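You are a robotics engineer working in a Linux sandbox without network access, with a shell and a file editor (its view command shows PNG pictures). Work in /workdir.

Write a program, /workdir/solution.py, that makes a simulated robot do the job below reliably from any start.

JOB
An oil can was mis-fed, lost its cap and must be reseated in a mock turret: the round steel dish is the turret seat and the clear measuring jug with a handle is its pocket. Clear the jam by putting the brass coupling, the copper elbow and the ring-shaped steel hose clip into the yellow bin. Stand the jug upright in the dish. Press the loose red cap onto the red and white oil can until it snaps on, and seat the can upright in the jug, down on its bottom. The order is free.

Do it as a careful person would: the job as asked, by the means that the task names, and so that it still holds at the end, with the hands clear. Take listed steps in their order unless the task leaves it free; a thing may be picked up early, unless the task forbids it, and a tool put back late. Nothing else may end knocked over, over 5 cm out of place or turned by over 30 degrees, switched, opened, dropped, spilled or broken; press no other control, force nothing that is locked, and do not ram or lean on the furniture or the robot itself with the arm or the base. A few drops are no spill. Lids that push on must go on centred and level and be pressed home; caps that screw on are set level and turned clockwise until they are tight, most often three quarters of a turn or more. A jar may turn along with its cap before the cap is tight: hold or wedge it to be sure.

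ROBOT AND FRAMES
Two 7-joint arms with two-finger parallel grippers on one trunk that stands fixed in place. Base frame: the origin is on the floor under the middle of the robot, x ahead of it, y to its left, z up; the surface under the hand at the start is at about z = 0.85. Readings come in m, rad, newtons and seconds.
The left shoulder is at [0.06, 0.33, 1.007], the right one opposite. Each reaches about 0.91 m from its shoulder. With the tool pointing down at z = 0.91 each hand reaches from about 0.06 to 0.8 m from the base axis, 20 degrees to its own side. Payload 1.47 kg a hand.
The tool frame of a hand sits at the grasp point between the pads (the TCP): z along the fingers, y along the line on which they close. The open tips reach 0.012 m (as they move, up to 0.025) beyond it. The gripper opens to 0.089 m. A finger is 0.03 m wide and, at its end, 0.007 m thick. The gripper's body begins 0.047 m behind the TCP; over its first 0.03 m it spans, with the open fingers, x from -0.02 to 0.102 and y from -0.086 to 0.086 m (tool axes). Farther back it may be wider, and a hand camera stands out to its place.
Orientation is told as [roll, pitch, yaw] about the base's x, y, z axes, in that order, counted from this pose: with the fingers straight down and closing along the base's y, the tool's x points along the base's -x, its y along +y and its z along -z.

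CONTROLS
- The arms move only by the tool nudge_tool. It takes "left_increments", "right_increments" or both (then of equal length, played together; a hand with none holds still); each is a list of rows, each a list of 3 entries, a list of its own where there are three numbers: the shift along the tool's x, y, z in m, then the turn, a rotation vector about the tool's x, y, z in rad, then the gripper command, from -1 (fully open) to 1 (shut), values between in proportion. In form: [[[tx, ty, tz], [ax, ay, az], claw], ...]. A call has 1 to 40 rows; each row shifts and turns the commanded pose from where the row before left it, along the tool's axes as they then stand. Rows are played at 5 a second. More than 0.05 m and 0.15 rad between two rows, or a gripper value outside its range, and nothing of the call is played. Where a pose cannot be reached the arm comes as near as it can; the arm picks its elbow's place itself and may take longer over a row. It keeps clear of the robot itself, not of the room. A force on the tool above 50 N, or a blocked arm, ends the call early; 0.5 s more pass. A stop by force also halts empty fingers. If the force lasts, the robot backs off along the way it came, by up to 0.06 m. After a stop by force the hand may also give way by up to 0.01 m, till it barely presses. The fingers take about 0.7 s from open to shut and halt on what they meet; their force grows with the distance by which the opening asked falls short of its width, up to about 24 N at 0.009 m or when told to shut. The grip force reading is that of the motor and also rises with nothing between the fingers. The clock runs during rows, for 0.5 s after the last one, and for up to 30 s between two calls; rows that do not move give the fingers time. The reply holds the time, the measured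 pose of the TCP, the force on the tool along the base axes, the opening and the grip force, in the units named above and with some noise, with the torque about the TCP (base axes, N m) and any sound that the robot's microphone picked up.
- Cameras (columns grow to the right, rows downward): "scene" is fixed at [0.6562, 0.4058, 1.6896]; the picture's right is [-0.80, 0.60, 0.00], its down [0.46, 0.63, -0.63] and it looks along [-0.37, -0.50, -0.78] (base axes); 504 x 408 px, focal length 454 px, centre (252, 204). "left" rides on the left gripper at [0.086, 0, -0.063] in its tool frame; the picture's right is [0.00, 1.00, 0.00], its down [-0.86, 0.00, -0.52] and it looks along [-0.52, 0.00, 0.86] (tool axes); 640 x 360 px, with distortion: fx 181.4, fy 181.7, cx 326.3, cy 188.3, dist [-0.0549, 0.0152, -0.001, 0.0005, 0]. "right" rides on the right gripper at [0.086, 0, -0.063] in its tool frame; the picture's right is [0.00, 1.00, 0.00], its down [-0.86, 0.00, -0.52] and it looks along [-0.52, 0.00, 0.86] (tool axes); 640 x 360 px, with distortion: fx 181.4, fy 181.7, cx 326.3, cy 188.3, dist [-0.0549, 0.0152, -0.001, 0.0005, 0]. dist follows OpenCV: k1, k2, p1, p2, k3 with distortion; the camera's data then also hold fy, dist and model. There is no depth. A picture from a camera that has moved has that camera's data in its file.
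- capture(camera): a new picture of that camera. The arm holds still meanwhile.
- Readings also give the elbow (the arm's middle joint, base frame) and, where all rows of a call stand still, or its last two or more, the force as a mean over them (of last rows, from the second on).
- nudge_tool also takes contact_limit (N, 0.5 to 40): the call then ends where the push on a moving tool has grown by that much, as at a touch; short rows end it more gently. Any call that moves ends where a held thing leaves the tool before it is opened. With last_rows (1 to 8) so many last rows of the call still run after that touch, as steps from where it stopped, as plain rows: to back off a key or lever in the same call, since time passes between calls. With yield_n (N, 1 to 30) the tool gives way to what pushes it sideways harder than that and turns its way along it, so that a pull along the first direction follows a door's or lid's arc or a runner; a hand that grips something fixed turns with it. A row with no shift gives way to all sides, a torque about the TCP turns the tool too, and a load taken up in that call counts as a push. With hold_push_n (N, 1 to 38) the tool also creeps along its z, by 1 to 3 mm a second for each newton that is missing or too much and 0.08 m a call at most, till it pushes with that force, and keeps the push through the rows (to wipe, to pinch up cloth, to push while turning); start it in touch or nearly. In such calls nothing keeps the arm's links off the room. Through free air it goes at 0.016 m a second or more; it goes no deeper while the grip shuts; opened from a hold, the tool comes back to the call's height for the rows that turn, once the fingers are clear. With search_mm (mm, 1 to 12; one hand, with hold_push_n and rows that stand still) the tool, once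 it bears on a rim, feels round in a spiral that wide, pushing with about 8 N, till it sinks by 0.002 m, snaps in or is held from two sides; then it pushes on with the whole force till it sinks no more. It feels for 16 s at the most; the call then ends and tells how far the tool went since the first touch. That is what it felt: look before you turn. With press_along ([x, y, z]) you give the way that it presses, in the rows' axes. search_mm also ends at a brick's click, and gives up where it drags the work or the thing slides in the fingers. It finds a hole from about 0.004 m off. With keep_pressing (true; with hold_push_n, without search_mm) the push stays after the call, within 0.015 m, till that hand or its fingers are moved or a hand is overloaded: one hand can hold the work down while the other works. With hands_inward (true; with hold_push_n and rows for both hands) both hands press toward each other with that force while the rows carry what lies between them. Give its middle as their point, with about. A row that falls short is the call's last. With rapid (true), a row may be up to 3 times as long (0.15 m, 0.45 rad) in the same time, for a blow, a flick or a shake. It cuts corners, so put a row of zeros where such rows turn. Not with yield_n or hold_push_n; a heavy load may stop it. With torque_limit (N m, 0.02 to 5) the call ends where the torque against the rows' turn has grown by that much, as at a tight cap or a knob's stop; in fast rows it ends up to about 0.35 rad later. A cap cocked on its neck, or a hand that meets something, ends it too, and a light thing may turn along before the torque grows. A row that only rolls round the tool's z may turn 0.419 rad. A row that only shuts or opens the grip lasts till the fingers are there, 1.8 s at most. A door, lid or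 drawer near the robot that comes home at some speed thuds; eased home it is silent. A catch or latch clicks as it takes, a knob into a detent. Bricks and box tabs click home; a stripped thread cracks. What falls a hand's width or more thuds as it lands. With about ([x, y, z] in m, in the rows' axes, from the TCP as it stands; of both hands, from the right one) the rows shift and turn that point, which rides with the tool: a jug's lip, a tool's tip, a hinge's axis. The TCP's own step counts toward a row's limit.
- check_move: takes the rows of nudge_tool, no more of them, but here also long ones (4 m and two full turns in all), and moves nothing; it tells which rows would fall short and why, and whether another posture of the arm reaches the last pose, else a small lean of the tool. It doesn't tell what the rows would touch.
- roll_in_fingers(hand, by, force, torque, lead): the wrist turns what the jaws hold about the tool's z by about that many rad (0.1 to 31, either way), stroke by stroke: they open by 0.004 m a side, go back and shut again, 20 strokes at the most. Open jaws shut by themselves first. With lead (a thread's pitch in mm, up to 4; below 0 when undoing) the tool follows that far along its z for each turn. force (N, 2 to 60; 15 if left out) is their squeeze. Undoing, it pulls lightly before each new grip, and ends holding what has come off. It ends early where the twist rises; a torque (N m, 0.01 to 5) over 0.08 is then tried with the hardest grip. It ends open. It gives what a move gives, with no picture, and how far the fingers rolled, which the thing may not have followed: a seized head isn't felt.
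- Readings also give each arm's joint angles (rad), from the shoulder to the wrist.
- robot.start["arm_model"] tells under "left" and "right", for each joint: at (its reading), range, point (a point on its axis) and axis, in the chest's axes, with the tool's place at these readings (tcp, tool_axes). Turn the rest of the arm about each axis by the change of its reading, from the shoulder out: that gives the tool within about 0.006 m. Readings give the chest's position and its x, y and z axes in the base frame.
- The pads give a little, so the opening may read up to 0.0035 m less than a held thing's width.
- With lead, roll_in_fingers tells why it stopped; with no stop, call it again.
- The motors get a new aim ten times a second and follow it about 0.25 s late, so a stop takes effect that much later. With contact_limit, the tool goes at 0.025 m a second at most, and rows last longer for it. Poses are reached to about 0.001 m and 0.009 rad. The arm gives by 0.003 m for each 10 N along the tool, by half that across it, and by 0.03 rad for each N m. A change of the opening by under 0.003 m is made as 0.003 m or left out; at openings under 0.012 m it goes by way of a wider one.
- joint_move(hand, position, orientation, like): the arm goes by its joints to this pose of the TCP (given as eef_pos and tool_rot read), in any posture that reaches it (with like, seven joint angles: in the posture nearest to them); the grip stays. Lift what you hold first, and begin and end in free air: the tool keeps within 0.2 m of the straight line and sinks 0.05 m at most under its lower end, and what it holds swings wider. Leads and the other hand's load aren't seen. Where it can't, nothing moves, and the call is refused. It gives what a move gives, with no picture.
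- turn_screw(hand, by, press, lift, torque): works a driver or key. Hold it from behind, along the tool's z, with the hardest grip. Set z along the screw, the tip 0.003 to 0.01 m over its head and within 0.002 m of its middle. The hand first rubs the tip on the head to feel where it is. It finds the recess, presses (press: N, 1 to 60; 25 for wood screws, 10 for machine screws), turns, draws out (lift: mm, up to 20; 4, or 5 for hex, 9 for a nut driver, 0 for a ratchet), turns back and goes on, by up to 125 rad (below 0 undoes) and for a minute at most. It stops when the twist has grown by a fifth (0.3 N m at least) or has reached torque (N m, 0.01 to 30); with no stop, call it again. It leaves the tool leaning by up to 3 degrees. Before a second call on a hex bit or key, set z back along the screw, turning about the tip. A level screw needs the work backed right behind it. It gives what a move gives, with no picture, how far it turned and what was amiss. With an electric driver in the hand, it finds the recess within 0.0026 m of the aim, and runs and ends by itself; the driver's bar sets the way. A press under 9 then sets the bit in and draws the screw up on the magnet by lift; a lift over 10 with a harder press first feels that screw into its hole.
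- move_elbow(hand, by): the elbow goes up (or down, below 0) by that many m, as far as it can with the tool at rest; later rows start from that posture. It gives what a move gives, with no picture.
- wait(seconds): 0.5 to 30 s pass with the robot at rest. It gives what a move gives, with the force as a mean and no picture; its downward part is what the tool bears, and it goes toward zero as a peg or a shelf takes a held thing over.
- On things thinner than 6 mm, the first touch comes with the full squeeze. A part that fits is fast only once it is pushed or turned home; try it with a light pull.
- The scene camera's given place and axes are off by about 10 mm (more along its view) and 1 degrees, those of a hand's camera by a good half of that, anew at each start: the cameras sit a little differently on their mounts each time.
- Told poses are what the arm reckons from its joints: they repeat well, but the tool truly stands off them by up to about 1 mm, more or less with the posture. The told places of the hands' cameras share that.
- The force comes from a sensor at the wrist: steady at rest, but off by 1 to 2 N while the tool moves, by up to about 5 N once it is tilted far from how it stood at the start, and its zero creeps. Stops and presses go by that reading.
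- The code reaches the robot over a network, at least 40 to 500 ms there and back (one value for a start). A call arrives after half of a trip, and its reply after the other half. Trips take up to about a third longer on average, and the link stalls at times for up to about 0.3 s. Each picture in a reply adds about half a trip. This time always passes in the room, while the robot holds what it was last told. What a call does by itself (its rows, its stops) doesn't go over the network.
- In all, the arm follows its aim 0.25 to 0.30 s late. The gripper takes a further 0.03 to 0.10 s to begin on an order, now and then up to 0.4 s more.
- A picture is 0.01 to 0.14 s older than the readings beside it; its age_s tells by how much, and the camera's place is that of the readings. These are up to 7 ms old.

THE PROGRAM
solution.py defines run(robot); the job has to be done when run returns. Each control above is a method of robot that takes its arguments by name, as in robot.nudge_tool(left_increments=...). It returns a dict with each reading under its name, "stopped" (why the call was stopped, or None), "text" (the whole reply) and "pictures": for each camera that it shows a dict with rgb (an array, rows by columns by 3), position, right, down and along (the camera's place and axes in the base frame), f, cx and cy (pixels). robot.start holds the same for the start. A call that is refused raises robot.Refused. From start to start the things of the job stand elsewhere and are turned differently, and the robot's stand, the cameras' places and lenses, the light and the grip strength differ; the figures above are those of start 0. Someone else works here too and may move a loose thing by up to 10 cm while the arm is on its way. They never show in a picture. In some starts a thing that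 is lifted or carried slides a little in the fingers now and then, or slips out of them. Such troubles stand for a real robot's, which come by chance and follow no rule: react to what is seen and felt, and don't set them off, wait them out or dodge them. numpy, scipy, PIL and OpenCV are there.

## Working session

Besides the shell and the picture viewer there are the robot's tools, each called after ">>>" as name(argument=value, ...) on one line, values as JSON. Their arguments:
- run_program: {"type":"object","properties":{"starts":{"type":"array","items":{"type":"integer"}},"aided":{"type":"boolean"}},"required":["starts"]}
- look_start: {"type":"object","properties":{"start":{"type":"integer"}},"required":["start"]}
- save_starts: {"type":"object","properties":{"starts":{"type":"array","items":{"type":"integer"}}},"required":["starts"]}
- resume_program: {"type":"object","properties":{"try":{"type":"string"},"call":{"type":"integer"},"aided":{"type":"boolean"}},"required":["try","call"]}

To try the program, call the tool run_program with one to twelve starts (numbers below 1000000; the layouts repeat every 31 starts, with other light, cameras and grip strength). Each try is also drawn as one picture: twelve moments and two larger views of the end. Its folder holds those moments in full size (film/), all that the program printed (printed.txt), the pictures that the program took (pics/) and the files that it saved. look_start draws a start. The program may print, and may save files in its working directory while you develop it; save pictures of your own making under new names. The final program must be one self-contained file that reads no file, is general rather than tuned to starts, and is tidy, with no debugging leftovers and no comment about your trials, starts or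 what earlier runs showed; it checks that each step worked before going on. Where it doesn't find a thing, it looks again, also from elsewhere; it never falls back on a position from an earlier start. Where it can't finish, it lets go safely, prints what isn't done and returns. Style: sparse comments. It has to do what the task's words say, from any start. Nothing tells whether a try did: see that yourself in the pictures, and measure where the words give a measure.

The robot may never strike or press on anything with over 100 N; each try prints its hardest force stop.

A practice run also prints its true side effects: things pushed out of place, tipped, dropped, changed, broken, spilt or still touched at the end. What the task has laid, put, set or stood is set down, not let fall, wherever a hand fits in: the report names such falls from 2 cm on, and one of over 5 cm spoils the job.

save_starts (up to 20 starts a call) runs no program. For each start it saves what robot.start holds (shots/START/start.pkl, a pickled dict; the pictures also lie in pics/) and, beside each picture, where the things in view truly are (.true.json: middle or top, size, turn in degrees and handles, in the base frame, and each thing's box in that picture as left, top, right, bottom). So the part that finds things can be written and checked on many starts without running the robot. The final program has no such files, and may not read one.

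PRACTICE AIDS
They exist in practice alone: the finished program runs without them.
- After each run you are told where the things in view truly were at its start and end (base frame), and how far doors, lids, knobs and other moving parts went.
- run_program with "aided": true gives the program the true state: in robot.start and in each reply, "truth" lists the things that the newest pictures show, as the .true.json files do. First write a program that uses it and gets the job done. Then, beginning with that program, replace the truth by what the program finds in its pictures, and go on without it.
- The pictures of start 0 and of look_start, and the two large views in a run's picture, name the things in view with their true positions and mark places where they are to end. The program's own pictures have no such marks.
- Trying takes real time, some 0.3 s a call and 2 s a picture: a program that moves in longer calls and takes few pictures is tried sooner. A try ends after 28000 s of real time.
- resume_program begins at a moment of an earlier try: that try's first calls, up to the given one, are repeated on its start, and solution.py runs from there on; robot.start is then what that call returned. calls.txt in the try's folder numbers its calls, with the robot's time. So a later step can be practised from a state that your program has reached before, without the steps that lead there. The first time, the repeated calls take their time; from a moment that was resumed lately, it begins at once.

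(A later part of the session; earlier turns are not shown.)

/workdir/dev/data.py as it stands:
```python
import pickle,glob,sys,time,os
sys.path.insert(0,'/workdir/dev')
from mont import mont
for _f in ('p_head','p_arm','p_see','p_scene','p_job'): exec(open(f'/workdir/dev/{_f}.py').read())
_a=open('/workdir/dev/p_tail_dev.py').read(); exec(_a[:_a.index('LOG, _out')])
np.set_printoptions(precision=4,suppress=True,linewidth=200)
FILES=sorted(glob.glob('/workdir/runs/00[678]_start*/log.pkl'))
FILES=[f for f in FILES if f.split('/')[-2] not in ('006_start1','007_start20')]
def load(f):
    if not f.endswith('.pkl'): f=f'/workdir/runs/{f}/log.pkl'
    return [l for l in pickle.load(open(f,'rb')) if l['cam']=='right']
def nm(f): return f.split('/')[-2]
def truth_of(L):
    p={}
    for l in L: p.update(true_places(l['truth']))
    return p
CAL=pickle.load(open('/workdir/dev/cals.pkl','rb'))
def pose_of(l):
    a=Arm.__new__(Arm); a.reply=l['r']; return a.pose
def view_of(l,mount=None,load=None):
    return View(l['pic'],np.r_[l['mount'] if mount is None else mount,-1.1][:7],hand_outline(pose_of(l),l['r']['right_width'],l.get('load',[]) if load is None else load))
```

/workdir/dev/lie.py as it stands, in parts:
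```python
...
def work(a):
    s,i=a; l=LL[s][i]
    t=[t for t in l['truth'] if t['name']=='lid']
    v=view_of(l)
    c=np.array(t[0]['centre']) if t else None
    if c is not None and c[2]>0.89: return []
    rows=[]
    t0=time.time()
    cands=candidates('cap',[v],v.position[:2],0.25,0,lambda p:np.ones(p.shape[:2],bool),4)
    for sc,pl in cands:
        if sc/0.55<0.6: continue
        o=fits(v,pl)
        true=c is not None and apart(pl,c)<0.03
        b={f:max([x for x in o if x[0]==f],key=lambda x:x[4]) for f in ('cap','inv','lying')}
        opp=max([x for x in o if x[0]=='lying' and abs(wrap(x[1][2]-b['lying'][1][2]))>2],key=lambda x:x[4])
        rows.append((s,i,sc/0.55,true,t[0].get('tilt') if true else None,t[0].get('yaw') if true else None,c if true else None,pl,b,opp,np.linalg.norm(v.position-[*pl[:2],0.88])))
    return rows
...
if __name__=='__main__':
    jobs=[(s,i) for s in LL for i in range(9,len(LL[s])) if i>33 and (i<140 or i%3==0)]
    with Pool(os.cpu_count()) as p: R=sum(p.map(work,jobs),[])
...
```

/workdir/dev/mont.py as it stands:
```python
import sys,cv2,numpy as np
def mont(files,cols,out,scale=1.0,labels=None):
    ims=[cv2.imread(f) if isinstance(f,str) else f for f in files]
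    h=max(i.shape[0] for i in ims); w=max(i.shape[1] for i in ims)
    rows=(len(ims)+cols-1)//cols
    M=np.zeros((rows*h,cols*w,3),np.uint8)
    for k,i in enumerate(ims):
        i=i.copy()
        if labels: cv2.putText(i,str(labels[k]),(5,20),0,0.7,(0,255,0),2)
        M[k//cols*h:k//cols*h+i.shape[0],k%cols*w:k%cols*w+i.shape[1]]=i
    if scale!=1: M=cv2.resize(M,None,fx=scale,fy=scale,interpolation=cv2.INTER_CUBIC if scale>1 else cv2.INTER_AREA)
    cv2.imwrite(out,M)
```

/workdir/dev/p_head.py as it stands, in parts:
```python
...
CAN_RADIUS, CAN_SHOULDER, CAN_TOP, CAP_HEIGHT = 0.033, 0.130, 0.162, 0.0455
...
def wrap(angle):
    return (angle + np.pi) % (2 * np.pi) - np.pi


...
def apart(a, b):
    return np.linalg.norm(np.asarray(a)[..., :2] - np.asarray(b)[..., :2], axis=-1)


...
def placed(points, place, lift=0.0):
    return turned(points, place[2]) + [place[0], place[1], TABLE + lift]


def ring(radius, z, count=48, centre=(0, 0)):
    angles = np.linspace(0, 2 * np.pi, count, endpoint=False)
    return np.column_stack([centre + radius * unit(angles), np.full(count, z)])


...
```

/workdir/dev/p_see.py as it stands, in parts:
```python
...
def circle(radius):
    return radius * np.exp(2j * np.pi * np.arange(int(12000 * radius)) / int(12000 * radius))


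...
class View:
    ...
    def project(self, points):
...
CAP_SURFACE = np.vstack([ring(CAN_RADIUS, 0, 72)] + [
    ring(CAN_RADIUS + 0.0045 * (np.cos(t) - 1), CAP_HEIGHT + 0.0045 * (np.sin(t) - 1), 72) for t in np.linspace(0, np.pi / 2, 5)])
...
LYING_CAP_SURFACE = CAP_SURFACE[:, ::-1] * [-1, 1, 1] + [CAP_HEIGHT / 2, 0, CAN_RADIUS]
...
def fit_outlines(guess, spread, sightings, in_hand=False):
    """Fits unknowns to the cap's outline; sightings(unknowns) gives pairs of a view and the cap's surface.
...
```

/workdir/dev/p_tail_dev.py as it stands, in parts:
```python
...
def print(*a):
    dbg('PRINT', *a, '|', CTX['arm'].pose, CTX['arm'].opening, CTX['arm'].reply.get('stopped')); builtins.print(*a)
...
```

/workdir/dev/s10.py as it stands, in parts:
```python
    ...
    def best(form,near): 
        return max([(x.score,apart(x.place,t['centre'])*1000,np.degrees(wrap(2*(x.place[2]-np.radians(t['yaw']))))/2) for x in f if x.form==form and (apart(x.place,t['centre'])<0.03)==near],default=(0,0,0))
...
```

```bash
cd /workdir/dev; sed -i "s/>2\],key=lambda x:x\[4\])/>2],key=lambda x:x[4],default=None)/; s/(i<140 or i%3==0)/(i<90 or i%4==0)/" lie.py; time OMP_NUM_THREADS=1 timeout 560 python lie.py
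cat > lie2.py <<'E'
from data import *
R=pickle.load(open('lie.pkl','rb'))
import collections
for tilt in (0,180,90):
    print('tilt',tilt)
    for s,i,sc,true,ti,yaw,c,pl,b,opp,d in R:
        if true and abs(ti-tilt)<10 and sc>0.7:
            L=b['lying']; best=max(b.values(),key=lambda x:x[4])
            print(s,i,'d%.2f sc%.2f'%(d,sc),'cap %2d %4.1f|inv %2d %4.1f|ly %2d %4.1f opp %4.1f|plain %d'%(b['cap'][2],b['cap'][4],b['inv'][2],b['inv'][4],L[2],L[4],opp[4] if opp else 0,best[3]),best[0],'err %.1f'%(1000*apart(best[1],c)),'turn %d'%(np.degrees(wrap(L[1][2]-np.radians(yaw)))) if tilt==90 else '')
F=[max(x[4] for x in b.values()) for s,i,sc,true,ti,yaw,c,pl,b,opp,d in R if not true]
print(len(F),np.sort(F)[::-1][:30])
E
python lie2.py | cut -c1-130 | awk 'NR%2==1 || /tilt/' | head -90
```

```text
286 959
tilt 0
1031 35 d0.16 sc1.13 cap 36 29.9|inv 13 11.5|ly 15 14.6 opp 11.3|plain 36 cap err 0.8 
1031 35 d0.16 sc0.85 cap 36 29.9|inv 14 11.3|ly 16 13.7 opp 12.2|plain 36 cap err 0.8 
1031 36 d0.12 sc1.18 cap 21 20.0|inv 12  9.2|ly 13 12.0 opp 11.1|plain 26 cap err 3.0 
1031 37 d0.09 sc0.92 cap  2  0.2|inv  1  0.0|ly  6  4.7 opp  4.5|plain 7 lying err 22.6 
1031 148 d0.18 sc1.62 cap 36 33.0|inv 16 13.0|ly 15 13.9 opp 12.9|plain 36 cap err 0.7 
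1035 140 d0.14 sc1.66 cap 30 24.1|inv 19 14.8|ly 12 10.7 opp  8.0|plain 31 cap err 2.2 
1035 140 d0.13 sc0.86 cap 29 24.1|inv 19 15.1|ly 13 11.3 opp 10.7|plain 31 cap err 2.2 
1 34 d0.37 sc1.11 cap 23 22.2|inv 31 24.4|ly 21 16.9 opp 13.2|plain 34 inv err 1.2 
1 34 d0.37 sc0.83 cap 26 21.8|inv 31 24.9|ly 18 14.4 opp 13.9|plain 34 inv err 1.2 
1 35 d0.28 sc1.14 cap 24 19.2|inv 27 24.3|ly 16 13.5 opp 13.4|plain 28 inv err 0.8 
1 36 d0.24 sc1.34 cap 18 15.3|inv 22 17.9|ly 15 12.5 opp 11.4|plain 22 inv err 1.6 
1 36 d0.25 sc1.02 cap 19 15.2|inv 22 17.8|ly  9  8.5 opp  7.5|plain 22 inv err 1.6 
1 38 d0.38 sc0.89 cap 11  9.9|inv 13  8.8|ly 16 15.1 opp 12.0|plain 18 lying err 9.7 
1 39 d0.21 sc1.65 cap 36 35.2|inv 22 17.7|ly 15 14.2 opp 12.8|plain 36 cap err 0.9 
1 40 d0.15 sc1.48 cap 36 26.0|inv 13 11.2|ly 15 12.9 opp 11.5|plain 36 cap err 1.2 
1 41 d0.11 sc1.01 cap 18 13.5|inv 12  6.3|ly 10  7.8 opp  5.5|plain 33 cap err 1.7 
2 34 d0.40 sc0.82 cap 27 24.2|inv 22 17.6|ly 16 14.4 opp 14.3|plain 29 cap err 0.3 
2 35 d0.16 sc0.96 cap 36 25.5|inv 13 11.5|ly 15 13.6 opp 11.4|plain 36 cap err 0.4 
2 35 d0.16 sc0.87 cap 36 25.3|inv 14 11.5|ly 16 14.3 opp 12.0|plain 36 cap err 0.3 
2 36 d0.13 sc0.71 cap 21 18.7|inv 11  9.4|ly  9  7.3 opp  7.0|plain 23 cap err 2.3 
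2 37 d0.09 sc0.89 cap 10  8.6|inv  8  7.8|ly  7  6.1 opp  4.7|plain 16 cap err 6.6 
tilt 180
1031 38 d0.20 sc1.15 cap 10  9.2|inv 20 13.4|ly 14 11.2 opp 11.1|plain 24 inv err 2.0 
1031 39 d0.16 sc0.99 cap 11  9.7|inv 19 15.6|ly 15 13.7 opp 12.4|plain 36 inv err 0.8 
1031 39 d0.16 sc0.73 cap 13  9.7|inv 19 15.6|ly 14 12.3 opp 11.2|plain 36 inv err 0.8 
1031 41 d0.19 sc1.00 cap 13  9.9|inv 19 14.8|ly 15 14.7 opp 12.3|plain 36 inv err 1.1 
1031 41 d0.19 sc0.77 cap 13 10.0|inv 19 14.5|ly 16 15.2 opp 10.7|plain 17 lying err 10.3 
1031 42 d0.23 sc0.96 cap 22 17.6|inv 28 21.9|ly 18 13.7 opp 12.8|plain 36 inv err 1.2 
1031 43 d0.23 sc0.96 cap 22 17.3|inv 31 25.3|ly 16 14.0 opp 12.8|plain 36 inv err 0.8 
1031 45 d0.11 sc0.92 cap  8  7.2|inv 17 12.9|ly 13 10.9 opp 10.0|plain 32 inv err 2.3 
1035 35 d0.21 sc0.97 cap  6  4.9|inv  7  5.5|ly 10 10.0 opp  7.3|plain 13 lying err 9.7 
1035 37 d0.40 sc1.61 cap 27 22.2|inv 35 25.4|ly 24 19.6 opp 18.4|plain 36 inv err 2.2 
1035 37 d0.39 sc0.95 cap 27 22.2|inv 35 25.3|ly 24 19.0 opp 18.4|plain 36 inv err 2.1 
1035 38 d0.45 sc1.29 cap 31 23.2|inv 33 25.7|ly 33 22.9 opp 22.8|plain 36 inv err 1.6 
1035 38 d0.46 sc0.96 cap 31 23.2|inv 33 25.7|ly 27 21.4 opp 20.4|plain 36 inv err 1.6 
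1035 40 d0.37 sc0.94 cap 24 18.0|inv 28 20.9|ly 16 14.9 opp 14.8|plain 36 inv err 1.8 
1035 43 d0.18 sc0.84 cap 15 12.1|inv 30 21.1|ly 13 12.4 opp 11.4|plain 36 inv err 1.0 
1035 46 d0.39 sc1.01 cap 31 22.4|inv 34 25.8|ly 19 15.8 opp 13.9|plain 36 inv err 2.7 
1035 47 d0.41 sc1.38 cap 33 22.2|inv 35 25.6|ly 24 20.6 opp 19.8|plain 36 inv err 1.3 
1035 47 d0.40 sc0.97 cap 33 22.1|inv 35 25.6|ly 23 19.9 opp 18.9|plain 36 inv err 1.3 
1035 48 d0.41 sc1.12 cap 25 18.1|inv 32 21.1|ly 23 19.4 opp 18.7|plain 36 inv err 0.8 
1035 52 d0.18 sc0.83 cap 14 10.4|inv 27 17.7|ly 15 14.2 opp 11.9|plain 36 inv err 0.6 
1035 53 d0.18 sc0.72 cap 13 10.4|inv 18 14.0|ly 15 13.3 opp 12.3|plain 36 inv err 0.5 
1035 55 d0.37 sc1.69 cap 30 22.4|inv 31 24.7|ly 23 16.9 opp 16.4|plain 36 inv err 2.3 
1035 55 d0.37 sc0.89 cap 30 22.0|inv 31 24.9|ly 23 16.7 opp 15.8|plain 36 inv err 2.3 
1035 56 d0.42 sc1.37 cap 27 20.9|inv 34 23.1|ly 23 19.8 opp 19.6|plain 36 inv err 1.8 
1035 56 d0.43 sc1.04 cap 27 21.1|inv 33 23.1|ly 26 22.8 opp 16.2|plain 36 inv err 1.9 
1035 57 d0.43 sc1.12 cap 30 22.6|inv 31 25.8|ly 29 21.9 opp 21.2|plain 36 inv err 1.6 
1035 58 d0.38 sc1.11 cap 26 19.2|inv 27 19.6|ly 18 16.1 opp 15.5|plain 30 inv err 3.5 
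1035 61 d0.18 sc0.80 cap 13 10.7|inv 23 16.7|ly 14 14.5 opp 11.3|plain 36 inv err 1.2 
1035 62 d0.18 sc0.74 cap 13 10.7|inv 23 17.4|ly 15 13.9 opp 12.5|plain 36 inv err 1.1 
1035 64 d0.39 sc1.12 cap 29 20.3|inv 34 24.7|ly 22 19.4 opp 19.2|plain 36 inv err 2.3 
1035 64 d0.41 sc0.77 cap 28 20.4|inv 34 24.7|ly 21 19.6 opp 16.3|plain 36 inv err 2.3 
1035 65 d0.43 sc1.20 cap 28 20.1|inv 35 22.9|ly 33 26.7 opp 24.6|plain 36 lying err 7.8 
1035 65 d0.45 sc0.79 cap 29 19.7|inv 36 22.5|ly 28 22.8 opp 21.1|plain 36 lying err 8.9 
1035 66 d0.42 sc1.21 cap 25 17.4|inv 28 19.6|ly 25 21.4 opp 21.0|plain 36 lying err 7.5 
1035 70 d0.18 sc0.93 cap 13 10.0|inv 20 16.1|ly 16 13.7 opp 11.7|plain 36 inv err 0.8 
1035 71 d0.18 sc1.07 cap 12 10.4|inv 18 14.2|ly 16 15.2 opp 12.9|plain 19 lying err 8.9 
1035 72 d0.23 sc1.70 cap 20 16.9|inv 27 22.7|ly 17 16.9 opp 13.2|plain 36 inv err 0.8 
1035 72 d0.22 sc0.92 cap 21 16.9|inv 29 23.1|ly 17 15.3 opp 13.3|plain 36 inv err 0.7 
1035 73 d0.16 sc0.75 cap 13 10.3|inv  2  0.0|ly 14 12.1 opp 11.4|plain 18 lying err 3.7 
1035 74 d0.12 sc0.83 cap  2  0.0|inv  2  0.8|ly 13 11.0 opp  6.7|plain 19 lying err 4.3 
1 42 d0.25 sc0.96 cap 19 14.1|inv 31 23.8|ly 14 12.3 opp 11.6|plain 36 inv err 1.9 
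1 43 d0.20 sc0.91 cap 13 10.9|inv 19 14.6|ly 17 15.9 opp 12.2|plain 19 lying err 10.3 
1 46 d0.37 sc1.66 cap 23 17.2|inv 25 18.4|ly 22 17.6 opp 17.3|plain 36 inv err 3.0 
1 46 d0.38 sc0.88 cap 22 17.2|inv 25 18.4|ly 26 21.7 opp 19.0|plain 34 lying err 1.4 
1 47 d0.37 sc1.61 cap 26 18.6|inv 31 22.9|ly 23 18.8 opp 18.8|plain 36 inv err 2.4 
1 47 d0.37 sc0.87 cap 26 18.7|inv 31 22.9|ly 24 17.7 opp 15.5|plain 36 inv err 2.4 
1 48 d0.38 sc1.57 cap 22 15.9|inv 25 18.6|ly 25 21.0 opp 19.9|plain 34 lying err 1.4 
1 48 d0.39 sc1.03 cap 21 15.2|inv 24 18.6|ly 24 21.2 opp 20.4|plain 36 lying err 3.3 
1 52 d0.20 sc0.93 cap 13 11.2|inv 18 14.3|ly 17 15.8 opp 12.5|plain 19 lying err 10.6 
1 55 d0.38 sc1.67 cap 22 16.3|inv 25 19.5|ly 23 19.3 opp 19.1|plain 35 inv err 2.6 
1 55 d0.39 sc0.94 cap 21 16.3|inv 25 19.6|ly 15 14.3 opp 10.6|plain 35 inv err 2.6 
1 56 d0.35 sc0.88 cap 22 17.0|inv 24 19.9|ly 18 15.4 opp 14.1|plain 36 inv err 2.1 
1 57 d0.36 sc1.67 cap 25 20.1|inv 27 20.9|ly 18 15.3 opp 14.8|plain 36 inv err 2.4 
1 58 d0.46 sc1.19 cap 23 17.8|inv 22 18.4|ly 22 18.2 opp 17.7|plain 23 inv err 1.7 
1 64 d0.37 sc1.60 cap 22 19.1|inv 25 19.5|ly 18 16.0 opp 15.9|plain 36 inv err 2.5 
1 64 d0.38 sc0.88 cap 22 18.8|inv 25 19.7|ly 19 15.5 opp  0.0|plain 36 inv err 2.5 
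1 65 d0.36 sc0.95 cap 21 16.2|inv 25 18.7|ly 18 16.9 opp 13.9|plain 36 inv err 1.4 
1 66 d0.38 sc1.62 cap 24 18.3|inv 26 20.2|ly 30 23.3 opp 21.5|plain 36 lying err 3.5 
1 67 d0.43 sc1.64 cap 28 19.6|inv 34 24.0|ly 26 22.4 opp 20.1|plain 36 inv err 1.0 
1 70 d0.31 sc1.30 cap 17 13.5|inv 27 19.3|ly 19 16.4 opp 13.1|plain 31 inv err 2.4 
2 39 d0.21 sc0.84 cap  6  4.3|inv  9  7.0|ly  9  7.9 opp  7.0|plain 14 lying err 4.4 
2 41 d0.39 sc1.63 cap 32 22.1|inv 34 26.1|ly 23 20.2 opp 18.5|plain 36 inv err 2.1 
2 41 d0.38 sc0.97 cap 32 22.3|inv 34 26.2|ly 25 20.8 opp 19.0|plain 36 inv err 2.1 
2 42 d0.43 sc1.20 cap 26 19.9|inv 31 23.1|ly 33 26.5 opp 25.9|plain 36 lying err 7.6 
2 43 d0.43 sc1.19 cap 24 18.8|inv 27 21.7|ly 25 21.9 opp 21.8|plain 36 lying err 3.8 
2 47 d0.16 sc0.71 cap 12 11.3|inv 18 15.1|ly 16 12.8 opp 11.2|plain 36 inv err 0.9 
2 49 d0.15 sc1.06 cap 14 12.0|inv 23 18.6|ly 14 12.4 opp 12.3|plain 36 inv err 2.3 
real	3m42.001s
user	7m11.209s
sys	0m2.597s
```

```bash
cd /workdir/dev; cat mont.py; python lie2.py | cut -c1-130 | awk '/tilt 90/{f=1} f' | awk '!s[$1" "$2]++' | awk '$3<"d0.30" || /tilt/ || /\[/ ' | head -50; python lie2.py | tail -2
cat > lie3.py <<'E'
from data import *
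R=pickle.load(open('lie.pkl','rb'))
LL={s:load(f'027_start{s}') for s in (1031,1035,2)}
ims=[]
for key,form in (((1031,39),'inv'),((1031,43),'inv'),((2,47),'inv'),((1031,46),'lying'),((1031,47),'lying'),((2,74),'lying')):
    r=[r for r in R if r[:2]==key and r[3]][0]
    v=view_of(LL[key[0]][key[1]])
    surf={'inv':CAP_SURFACE*[1,1,-1]+[0,0,CAP_HEIGHT],'lying':LYING_CAP_SURFACE}[form]
    px=v.project(placed(surf,r[8][form][1]))
    c=px.mean(0).astype(int); h=60
    im=cv2.getRectSubPix(v.picture['rgb'],(2*h+1,2*h+1),tuple(map(float,c)))
    im=cv2.resize(im,None,fx=4,fy=4,interpolation=cv2.INTER_CUBIC)
    hull=cv2.convexHull(((px-c+h+.5)*4-.5).astype(np.int32))
    for q in hull[::2,0]: cv2.circle(im,tuple(map(int,q)),1,(0,255,0),-1)
    ims.append(im)
cv2.imwrite('a.png',np.vstack([np.hstack(ims[:3]),np.hstack(ims[3:])])[...,::-1])
E
python lie3.py
```

```text
import sys,cv2,numpy as np
def mont(files,cols,out,scale=1.0,labels=None):
    ims=[cv2.imread(f) if isinstance(f,str) else f for f in files]
    h=max(i.shape[0] for i in ims); w=max(i.shape[1] for i in ims)
    rows=(len(ims)+cols-1)//cols
    M=np.zeros((rows*h,cols*w,3),np.uint8)
    for k,i in enumerate(ims):
        i=i.copy()
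        if labels: cv2.putText(i,str(labels[k]),(5,20),0,0.7,(0,255,0),2)
        M[k//cols*h:k//cols*h+i.shape[0],k%cols*w:k%cols*w+i.shape[1]]=i
    if scale!=1: M=cv2.resize(M,None,fx=scale,fy=scale,interpolation=cv2.INTER_CUBIC if scale>1 else cv2.INTER_AREA)
    cv2.imwrite(out,M)
tilt 90
1031 46 d0.19 sc1.70 cap 11  4.7|inv  6  5.5|ly 30 25.1 opp 16.2|plain 36 lying err 0.5 turn 90
1031 47 d0.22 sc1.66 cap 11  9.0|inv  8  7.0|ly 34 25.1 opp 19.6|plain 36 lying err 0.8 turn 90
1031 48 d0.15 sc1.64 cap  8  5.6|inv  7  3.1|ly 24 20.3 opp 12.6|plain 36 lying err 1.7 turn 90
1031 49 d0.11 sc1.23 cap  6  5.0|inv  7  1.2|ly 26 20.5 opp  8.7|plain 34 lying err 2.1 turn 90
1031 50 d0.16 sc1.71 cap  9  6.5|inv  8  3.6|ly 31 21.4 opp 17.2|plain 36 lying err 0.9 turn 91
1031 51 d0.22 sc1.65 cap 12  7.8|inv  8  7.2|ly 36 27.2 opp 20.8|plain 36 lying err 1.0 turn 89
1031 52 d0.15 sc1.65 cap  8  3.3|inv  9  1.4|ly 25 20.8 opp 10.5|plain 36 lying err 2.0 turn 90
1031 53 d0.11 sc1.22 cap  6  4.6|inv  8  3.2|ly 24 19.1 opp 10.9|plain 33 lying err 2.1 turn 90
1031 54 d0.16 sc1.70 cap 11  5.6|inv  8  5.0|ly 31 24.2 opp 20.8|plain 36 lying err 0.4 turn 92
1031 55 d0.16 sc1.70 cap 11  4.0|inv  8  3.3|ly 30 23.2 opp 15.5|plain 36 lying err 0.8 turn 91
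1031 56 d0.22 sc1.66 cap  8  7.4|inv 11  8.6|ly 36 28.3 opp 22.1|plain 36 lying err 0.6 turn 90
1031 57 d0.22 sc1.64 cap 13  8.8|inv  9  7.3|ly 34 27.3 opp 20.7|plain 36 lying err 0.6 turn 89
1031 58 d0.15 sc1.65 cap  7  5.5|inv  7  3.3|ly 32 24.2 opp 11.5|plain 36 lying err 1.4 turn 90
1031 59 d0.11 sc1.22 cap  4  3.6|inv  5  2.0|ly 27 23.1 opp  9.6|plain 33 lying err 1.2 turn 90
1031 67 d0.16 sc1.67 cap  8  4.1|inv  5  4.8|ly 33 25.8 opp 15.2|plain 36 lying err 1.1 turn 90
1031 68 d0.22 sc1.64 cap 13  6.5|inv  8  6.2|ly 34 25.4 opp 18.5|plain 36 lying err 1.2 turn 89
1031 69 d0.15 sc1.66 cap  7  6.3|inv  8  3.4|ly 33 22.3 opp 10.2|plain 36 lying err 1.9 turn 90
1031 70 d0.11 sc1.22 cap  5  4.0|inv  7  1.3|ly 28 22.0 opp 12.0|plain 33 lying err 1.7 turn 90
1031 71 d0.16 sc1.71 cap  9  4.4|inv  8  5.7|ly 31 26.1 opp 17.9|plain 36 lying err 0.4 turn 91
1031 72 d0.16 sc1.69 cap  8  6.2|inv  9  2.7|ly 33 26.4 opp 14.1|plain 36 lying err 0.2 turn 90
1031 73 d0.23 sc1.64 cap 13  9.5|inv 13  7.1|ly 34 27.3 opp 20.5|plain 36 lying err 0.7 turn 89
1031 74 d0.22 sc1.64 cap 12  7.2|inv  9  7.8|ly 33 26.9 opp 20.0|plain 36 lying err 0.7 turn 90
1031 75 d0.15 sc1.65 cap  5  3.4|inv  5  3.7|ly 27 21.0 opp 12.9|plain 36 lying err 1.9 turn 90
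1031 76 d0.11 sc1.22 cap  5  3.6|inv  3  0.6|ly 27 20.1 opp 10.3|plain 33 lying err 2.1 turn 90
1031 77 d0.16 sc1.71 cap  6  5.0|inv  7  4.5|ly 30 24.0 opp 19.3|plain 36 lying err 0.6 turn 91
1031 78 d0.16 sc1.68 cap  8  3.1|inv  7  6.7|ly 32 26.2 opp 13.8|plain 36 lying err 0.7 turn 90
1031 79 d0.22 sc1.64 cap 13 10.8|inv  9  7.1|ly 34 29.7 opp 22.2|plain 36 lying err 0.8 turn 90
1031 80 d0.22 sc1.64 cap 17  6.4|inv  9  8.3|ly 33 29.1 opp 20.7|plain 36 lying err 0.5 turn 90
1031 81 d0.15 sc1.66 cap  7  5.5|inv  4  1.5|ly 26 20.1 opp 10.6|plain 36 lying err 1.7 turn 90
1031 82 d0.11 sc1.23 cap  6  5.1|inv  6  1.6|ly 26 22.2 opp 11.6|plain 33 lying err 1.7 turn 90
1031 83 d0.16 sc1.71 cap  8  7.2|inv 11  5.5|ly 30 23.8 opp 18.7|plain 36 lying err 0.2 turn 91
1031 84 d0.16 sc1.68 cap 10  4.2|inv  7  2.5|ly 33 27.4 opp 14.3|plain 36 lying err 0.3 turn 89
1031 85 d0.22 sc1.65 cap 10  8.6|inv  8  7.2|ly 35 27.7 opp 19.8|plain 36 lying err 0.8 turn 89
1031 86 d0.22 sc1.64 cap 11  9.3|inv  8  5.7|ly 31 23.2 opp 18.5|plain 36 lying err 0.8 turn 90
1031 87 d0.15 sc1.65 cap  9  4.8|inv  6  2.7|ly 23 20.0 opp 10.6|plain 36 lying err 0.7 turn 90
1031 88 d0.11 sc1.22 cap  6  4.4|inv  6  2.7|ly 19 16.6 opp 10.4|plain 33 lying err 1.8 turn 90
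1031 96 d0.19 sc1.60 cap 10  6.9|inv  6  5.1|ly 34 24.5 opp 15.4|plain 36 lying err 0.5 turn 90
1031 108 d0.22 sc1.65 cap 11  8.7|inv  9  7.1|ly 35 26.9 opp 20.7|plain 36 lying err 0.8 turn 90
1031 112 d0.16 sc1.69 cap 10  4.7|inv  5  2.4|ly 32 27.3 opp 11.7|plain 36 lying err 0.6 turn 89
1031 116 d0.11 sc1.21 cap  4  3.9|inv  5  2.3|ly 29 23.3 opp 10.2|plain 31 lying err 1.0 turn 90
1031 120 d0.15 sc1.64 cap  7  5.4|inv  7  4.4|ly 31 21.4 opp 13.7|plain 36 lying err 1.7 turn 90
1031 132 d0.11 sc1.23 cap  4  2.8|inv  3  2.6|ly 21 17.0 opp  8.0|plain 24 lying err 1.4 turn 89
1031 136 d0.15 sc1.65 cap  5  5.7|inv  7  5.2|ly 29 19.5 opp 13.2|plain 36 lying err 2.1 turn 89
1031 140 d0.22 sc1.63 cap 10  7.4|inv 10  6.6|ly 35 24.0 opp 18.9|plain 36 lying err 1.4 turn 91
1031 144 d0.16 sc1.64 cap  8  6.3|inv  7  4.5|ly 33 26.3 opp 13.9|plain 36 lying err 1.1 turn 90
1035 75 d0.19 sc1.59 cap 11  4.9|inv 10  5.0|ly 28 20.2 opp 16.6|plain 36 lying err 1.4 turn 90
1035 76 d0.23 sc1.63 cap 11  7.7|inv 10  7.9|ly 34 23.8 opp 18.9|plain 36 lying err 1.7 turn 89
1035 77 d0.15 sc1.61 cap  4  3.0|inv  5  3.1|ly 26 20.6 opp 15.1|plain 36 lying err 2.6 turn 90
1035 78 d0.11 sc1.17 cap  7  5.4|inv  6  4.6|ly 25 20.2 opp 10.3|plain 36 lying err 2.7 turn 90
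413 [32.2678 26.8326 25.9617 25.7861 25.7272 22.4216 22.3177 21.5276 21.4496 21.415  21.1053 21.036  20.9197 20.4696 20.4077 20.3281 20.2525 20.1359 19.8459 19.8428 19.8156 19.7963 19.6644 19.125
 19.0533 18.9976 18.8693 18.6158 18.4852 17.9409]
```

View /workdir/dev/a.png

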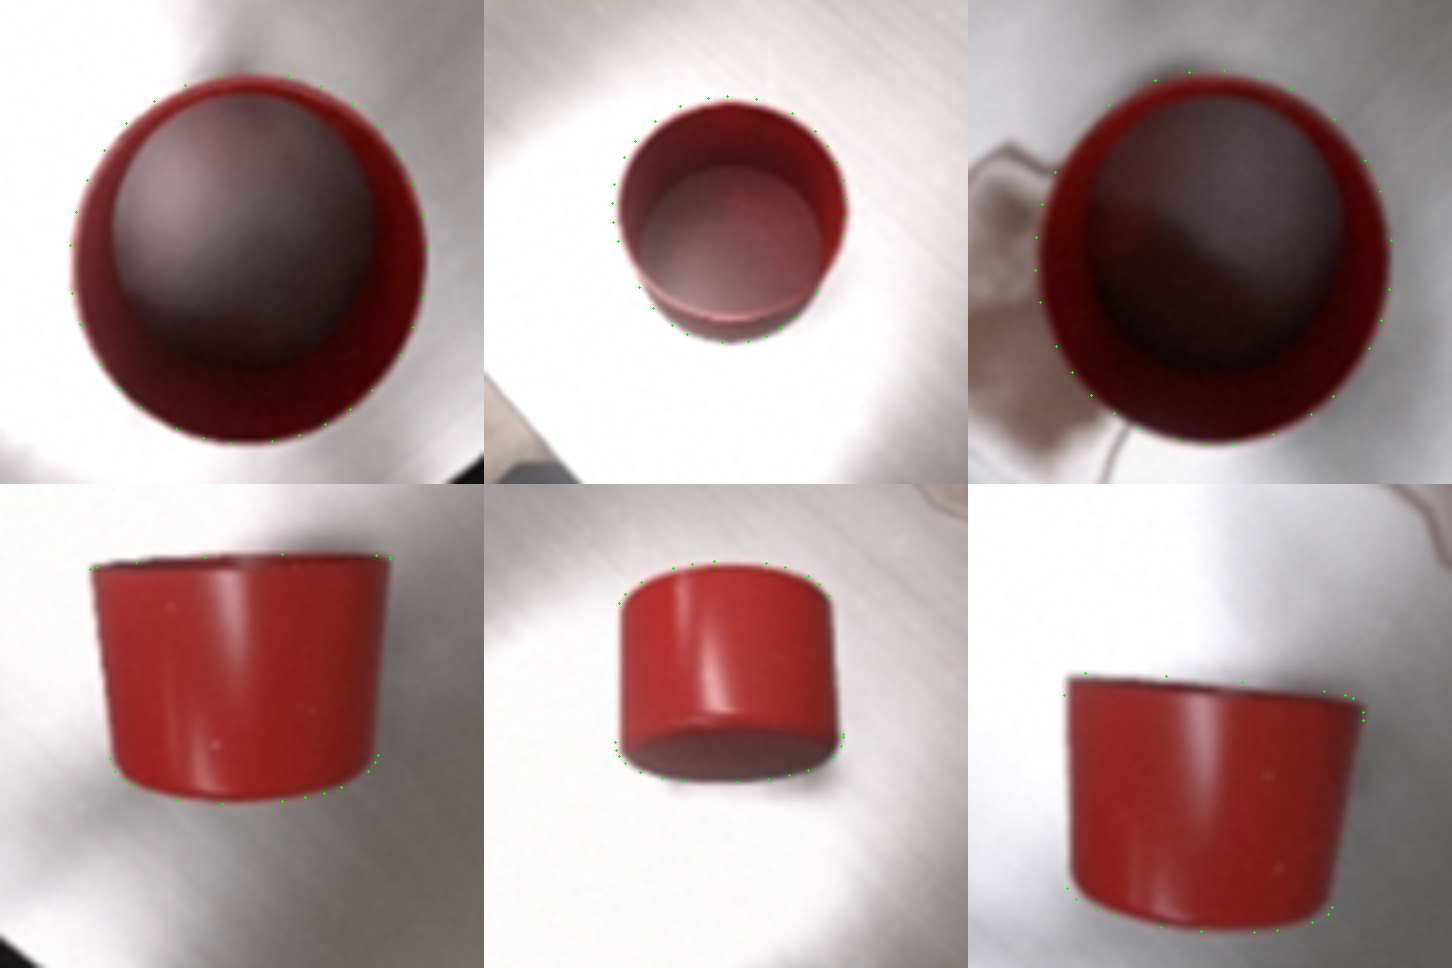

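```bash
cd /workdir/dev; cat > lie4.py <<'E'
from data import *
R=pickle.load(open('lie.pkl','rb'))
LL={s:load(f'027_start{s}') for s in (1031,1035,1,2)}
S={}
for r in R:
    if r[3] and r[4]==180 and 0.14<r[-1]<0.26 and r[8]['inv'][3]>30 and r[:2] not in S: S[r[:2]]=r
keys=list(S)[::2]; print(len(keys))
V={k:view_of(LL[k[0]][k[1]]) for k in keys}
for dr,dz in ((0,0),(.0005,0),(.001,0),(.0015,0),(0,.002),(0,.004),(.0005,.002)):
    surf=CAP_SURFACE*[1,1,-1]+[0,0,CAP_HEIGHT]
    surf[:72]=ring(CAN_RADIUS-dr,CAP_HEIGHT-dz,72)
    sc=[]
    for k in keys:
        v=V[k]; p,n=fit_outlines(S[k][8]['inv'][1],np.array([.01,.01,1]),lambda p:[(v,placed(surf,p))]); sc.append(n)
    print(dr,dz,np.mean(sc),sc)
# false ones
for r in R:
    b=max(r[8].values(),key=lambda x:x[2])
    if not r[3] and b[2]>17 and r[-1]<0.3:
        t=[t for t in LL[r[0]][r[1]]['truth'] if t['name']=='lid']
        if not t or apart(b[1],t[0]['centre'])>0.02: print(r[0],r[1],'%.2f d%.2f'%(r[2],r[-1]),b[0],b[1],b[2],t and t[0]['centre'])
E
OMP_NUM_THREADS=1 python lie4.py
```

```text
19
0 0 23.263157894736842 [19, 19, 32, 30, 27, 23, 20, 27, 31, 19, 16, 21, 27, 23, 17, 31, 16, 16, 28]
0.0005 0 17.157894736842106 [14, 13, 26, 17, 17, 15, 15, 24, 25, 15, 15, 17, 15, 15, 14, 26, 14, 15, 14]
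0.001 0 14.473684210526315 [11, 11, 23, 14, 12, 11, 12, 21, 20, 12, 13, 13, 15, 14, 12, 23, 11, 14, 13]
0.0015 0 13.210526315789474 [10, 11, 20, 12, 12, 11, 10, 17, 16, 12, 12, 12, 11, 13, 11, 23, 10, 15, 13]
0 0.002 16.94736842105263 [16, 14, 23, 18, 17, 15, 16, 24, 18, 15, 15, 18, 15, 15, 14, 25, 14, 15, 15]
0 0.004 14.894736842105264 [12, 13, 16, 15, 14, 14, 13, 20, 18, 14, 14, 14, 15, 14, 13, 23, 12, 15, 14]
0.0005 0.002 14.68421052631579 [13, 13, 19, 15, 12, 13, 12, 19, 17, 14, 14, 13, 15, 14, 13, 25, 11, 14, 13]
1 39 0.64 d0.28 lying [0.478  0.1254 2.1362] 23 [0.31, 0.0, 0.873]
1 70 1.02 d0.23 lying [0.6253 0.0647 5.082 ] 21 [0.421, 0.042, 0.873]
1 71 0.97 d0.30 lying [0.6203 0.0563 2.7165] 20 [0.421, 0.042, 0.873]
2 49 1.01 d0.20 lying [ 0.666  -0.0609  1.5422] 18 [0.515, -0.056, 0.873]
2 50 1.42 d0.24 lying [ 0.6711 -0.0502  1.0104] 18 [0.515, -0.056, 0.873]
2 51 1.36 d0.21 lying [ 0.6696 -0.0404  1.5303] 18 [0.515, -0.056, 0.873]
2 51 1.00 d0.21 lying [ 0.6754 -0.0283  4.9693] 18 [0.515, -0.056, 0.873]
2 54 0.92 d0.27 lying [ 0.6761 -0.0659  4.81  ] 20 [0.515, -0.056, 0.873]
2 200 1.12 d0.26 lying [ 0.6507 -0.0645  0.938 ] 22 [0.515, 0.006, 0.873]
2 272 1.11 d0.14 inv [0.5039 0.025  0.593 ] 18 []
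2 276 1.70 d0.22 inv [ 0.4682  0.03   -0.0341] 30 []
2 276 0.92 d0.22 inv [0.4682 0.03   0.0532] 30 []
```

```bash
cd /workdir/dev; sed -i 's/for dr,dz in (.*:$/for dr,dz in ((0,0),(-.0003,0),(-.0005,0),(-.0008,0),(-.0012,0),(0,-.001),(0,-.002)):/; /^# false/,$d' lie4.py; OMP_NUM_THREADS=1 python lie4.py
```

```text
19
0 0 23.263157894736842 [19, 19, 32, 30, 27, 23, 20, 27, 31, 19, 16, 21, 27, 23, 17, 31, 16, 16, 28]
-0.0003 0 31.526315789473685 [34, 27, 34, 36, 34, 36, 33, 32, 35, 32, 24, 29, 35, 34, 23, 32, 32, 21, 36]
-0.0005 0 34.526315789473685 [36, 36, 35, 36, 36, 36, 36, 33, 36, 36, 36, 34, 36, 34, 35, 31, 36, 22, 36]
-0.0008 0 33.73684210526316 [36, 36, 34, 32, 36, 36, 36, 32, 36, 36, 36, 35, 30, 29, 36, 32, 36, 30, 27]
-0.0012 0 25.31578947368421 [20, 25, 34, 18, 21, 21, 22, 33, 36, 34, 36, 24, 16, 16, 24, 31, 17, 36, 17]
0 -0.001 28.842105263157894 [26, 25, 32, 36, 29, 35, 25, 31, 34, 25, 20, 28, 36, 31, 22, 30, 29, 18, 36]
0 -0.002 33.36842105263158 [36, 32, 34, 36, 36, 36, 36, 32, 35, 35, 29, 33, 35, 33, 33, 30, 36, 21, 36]
```

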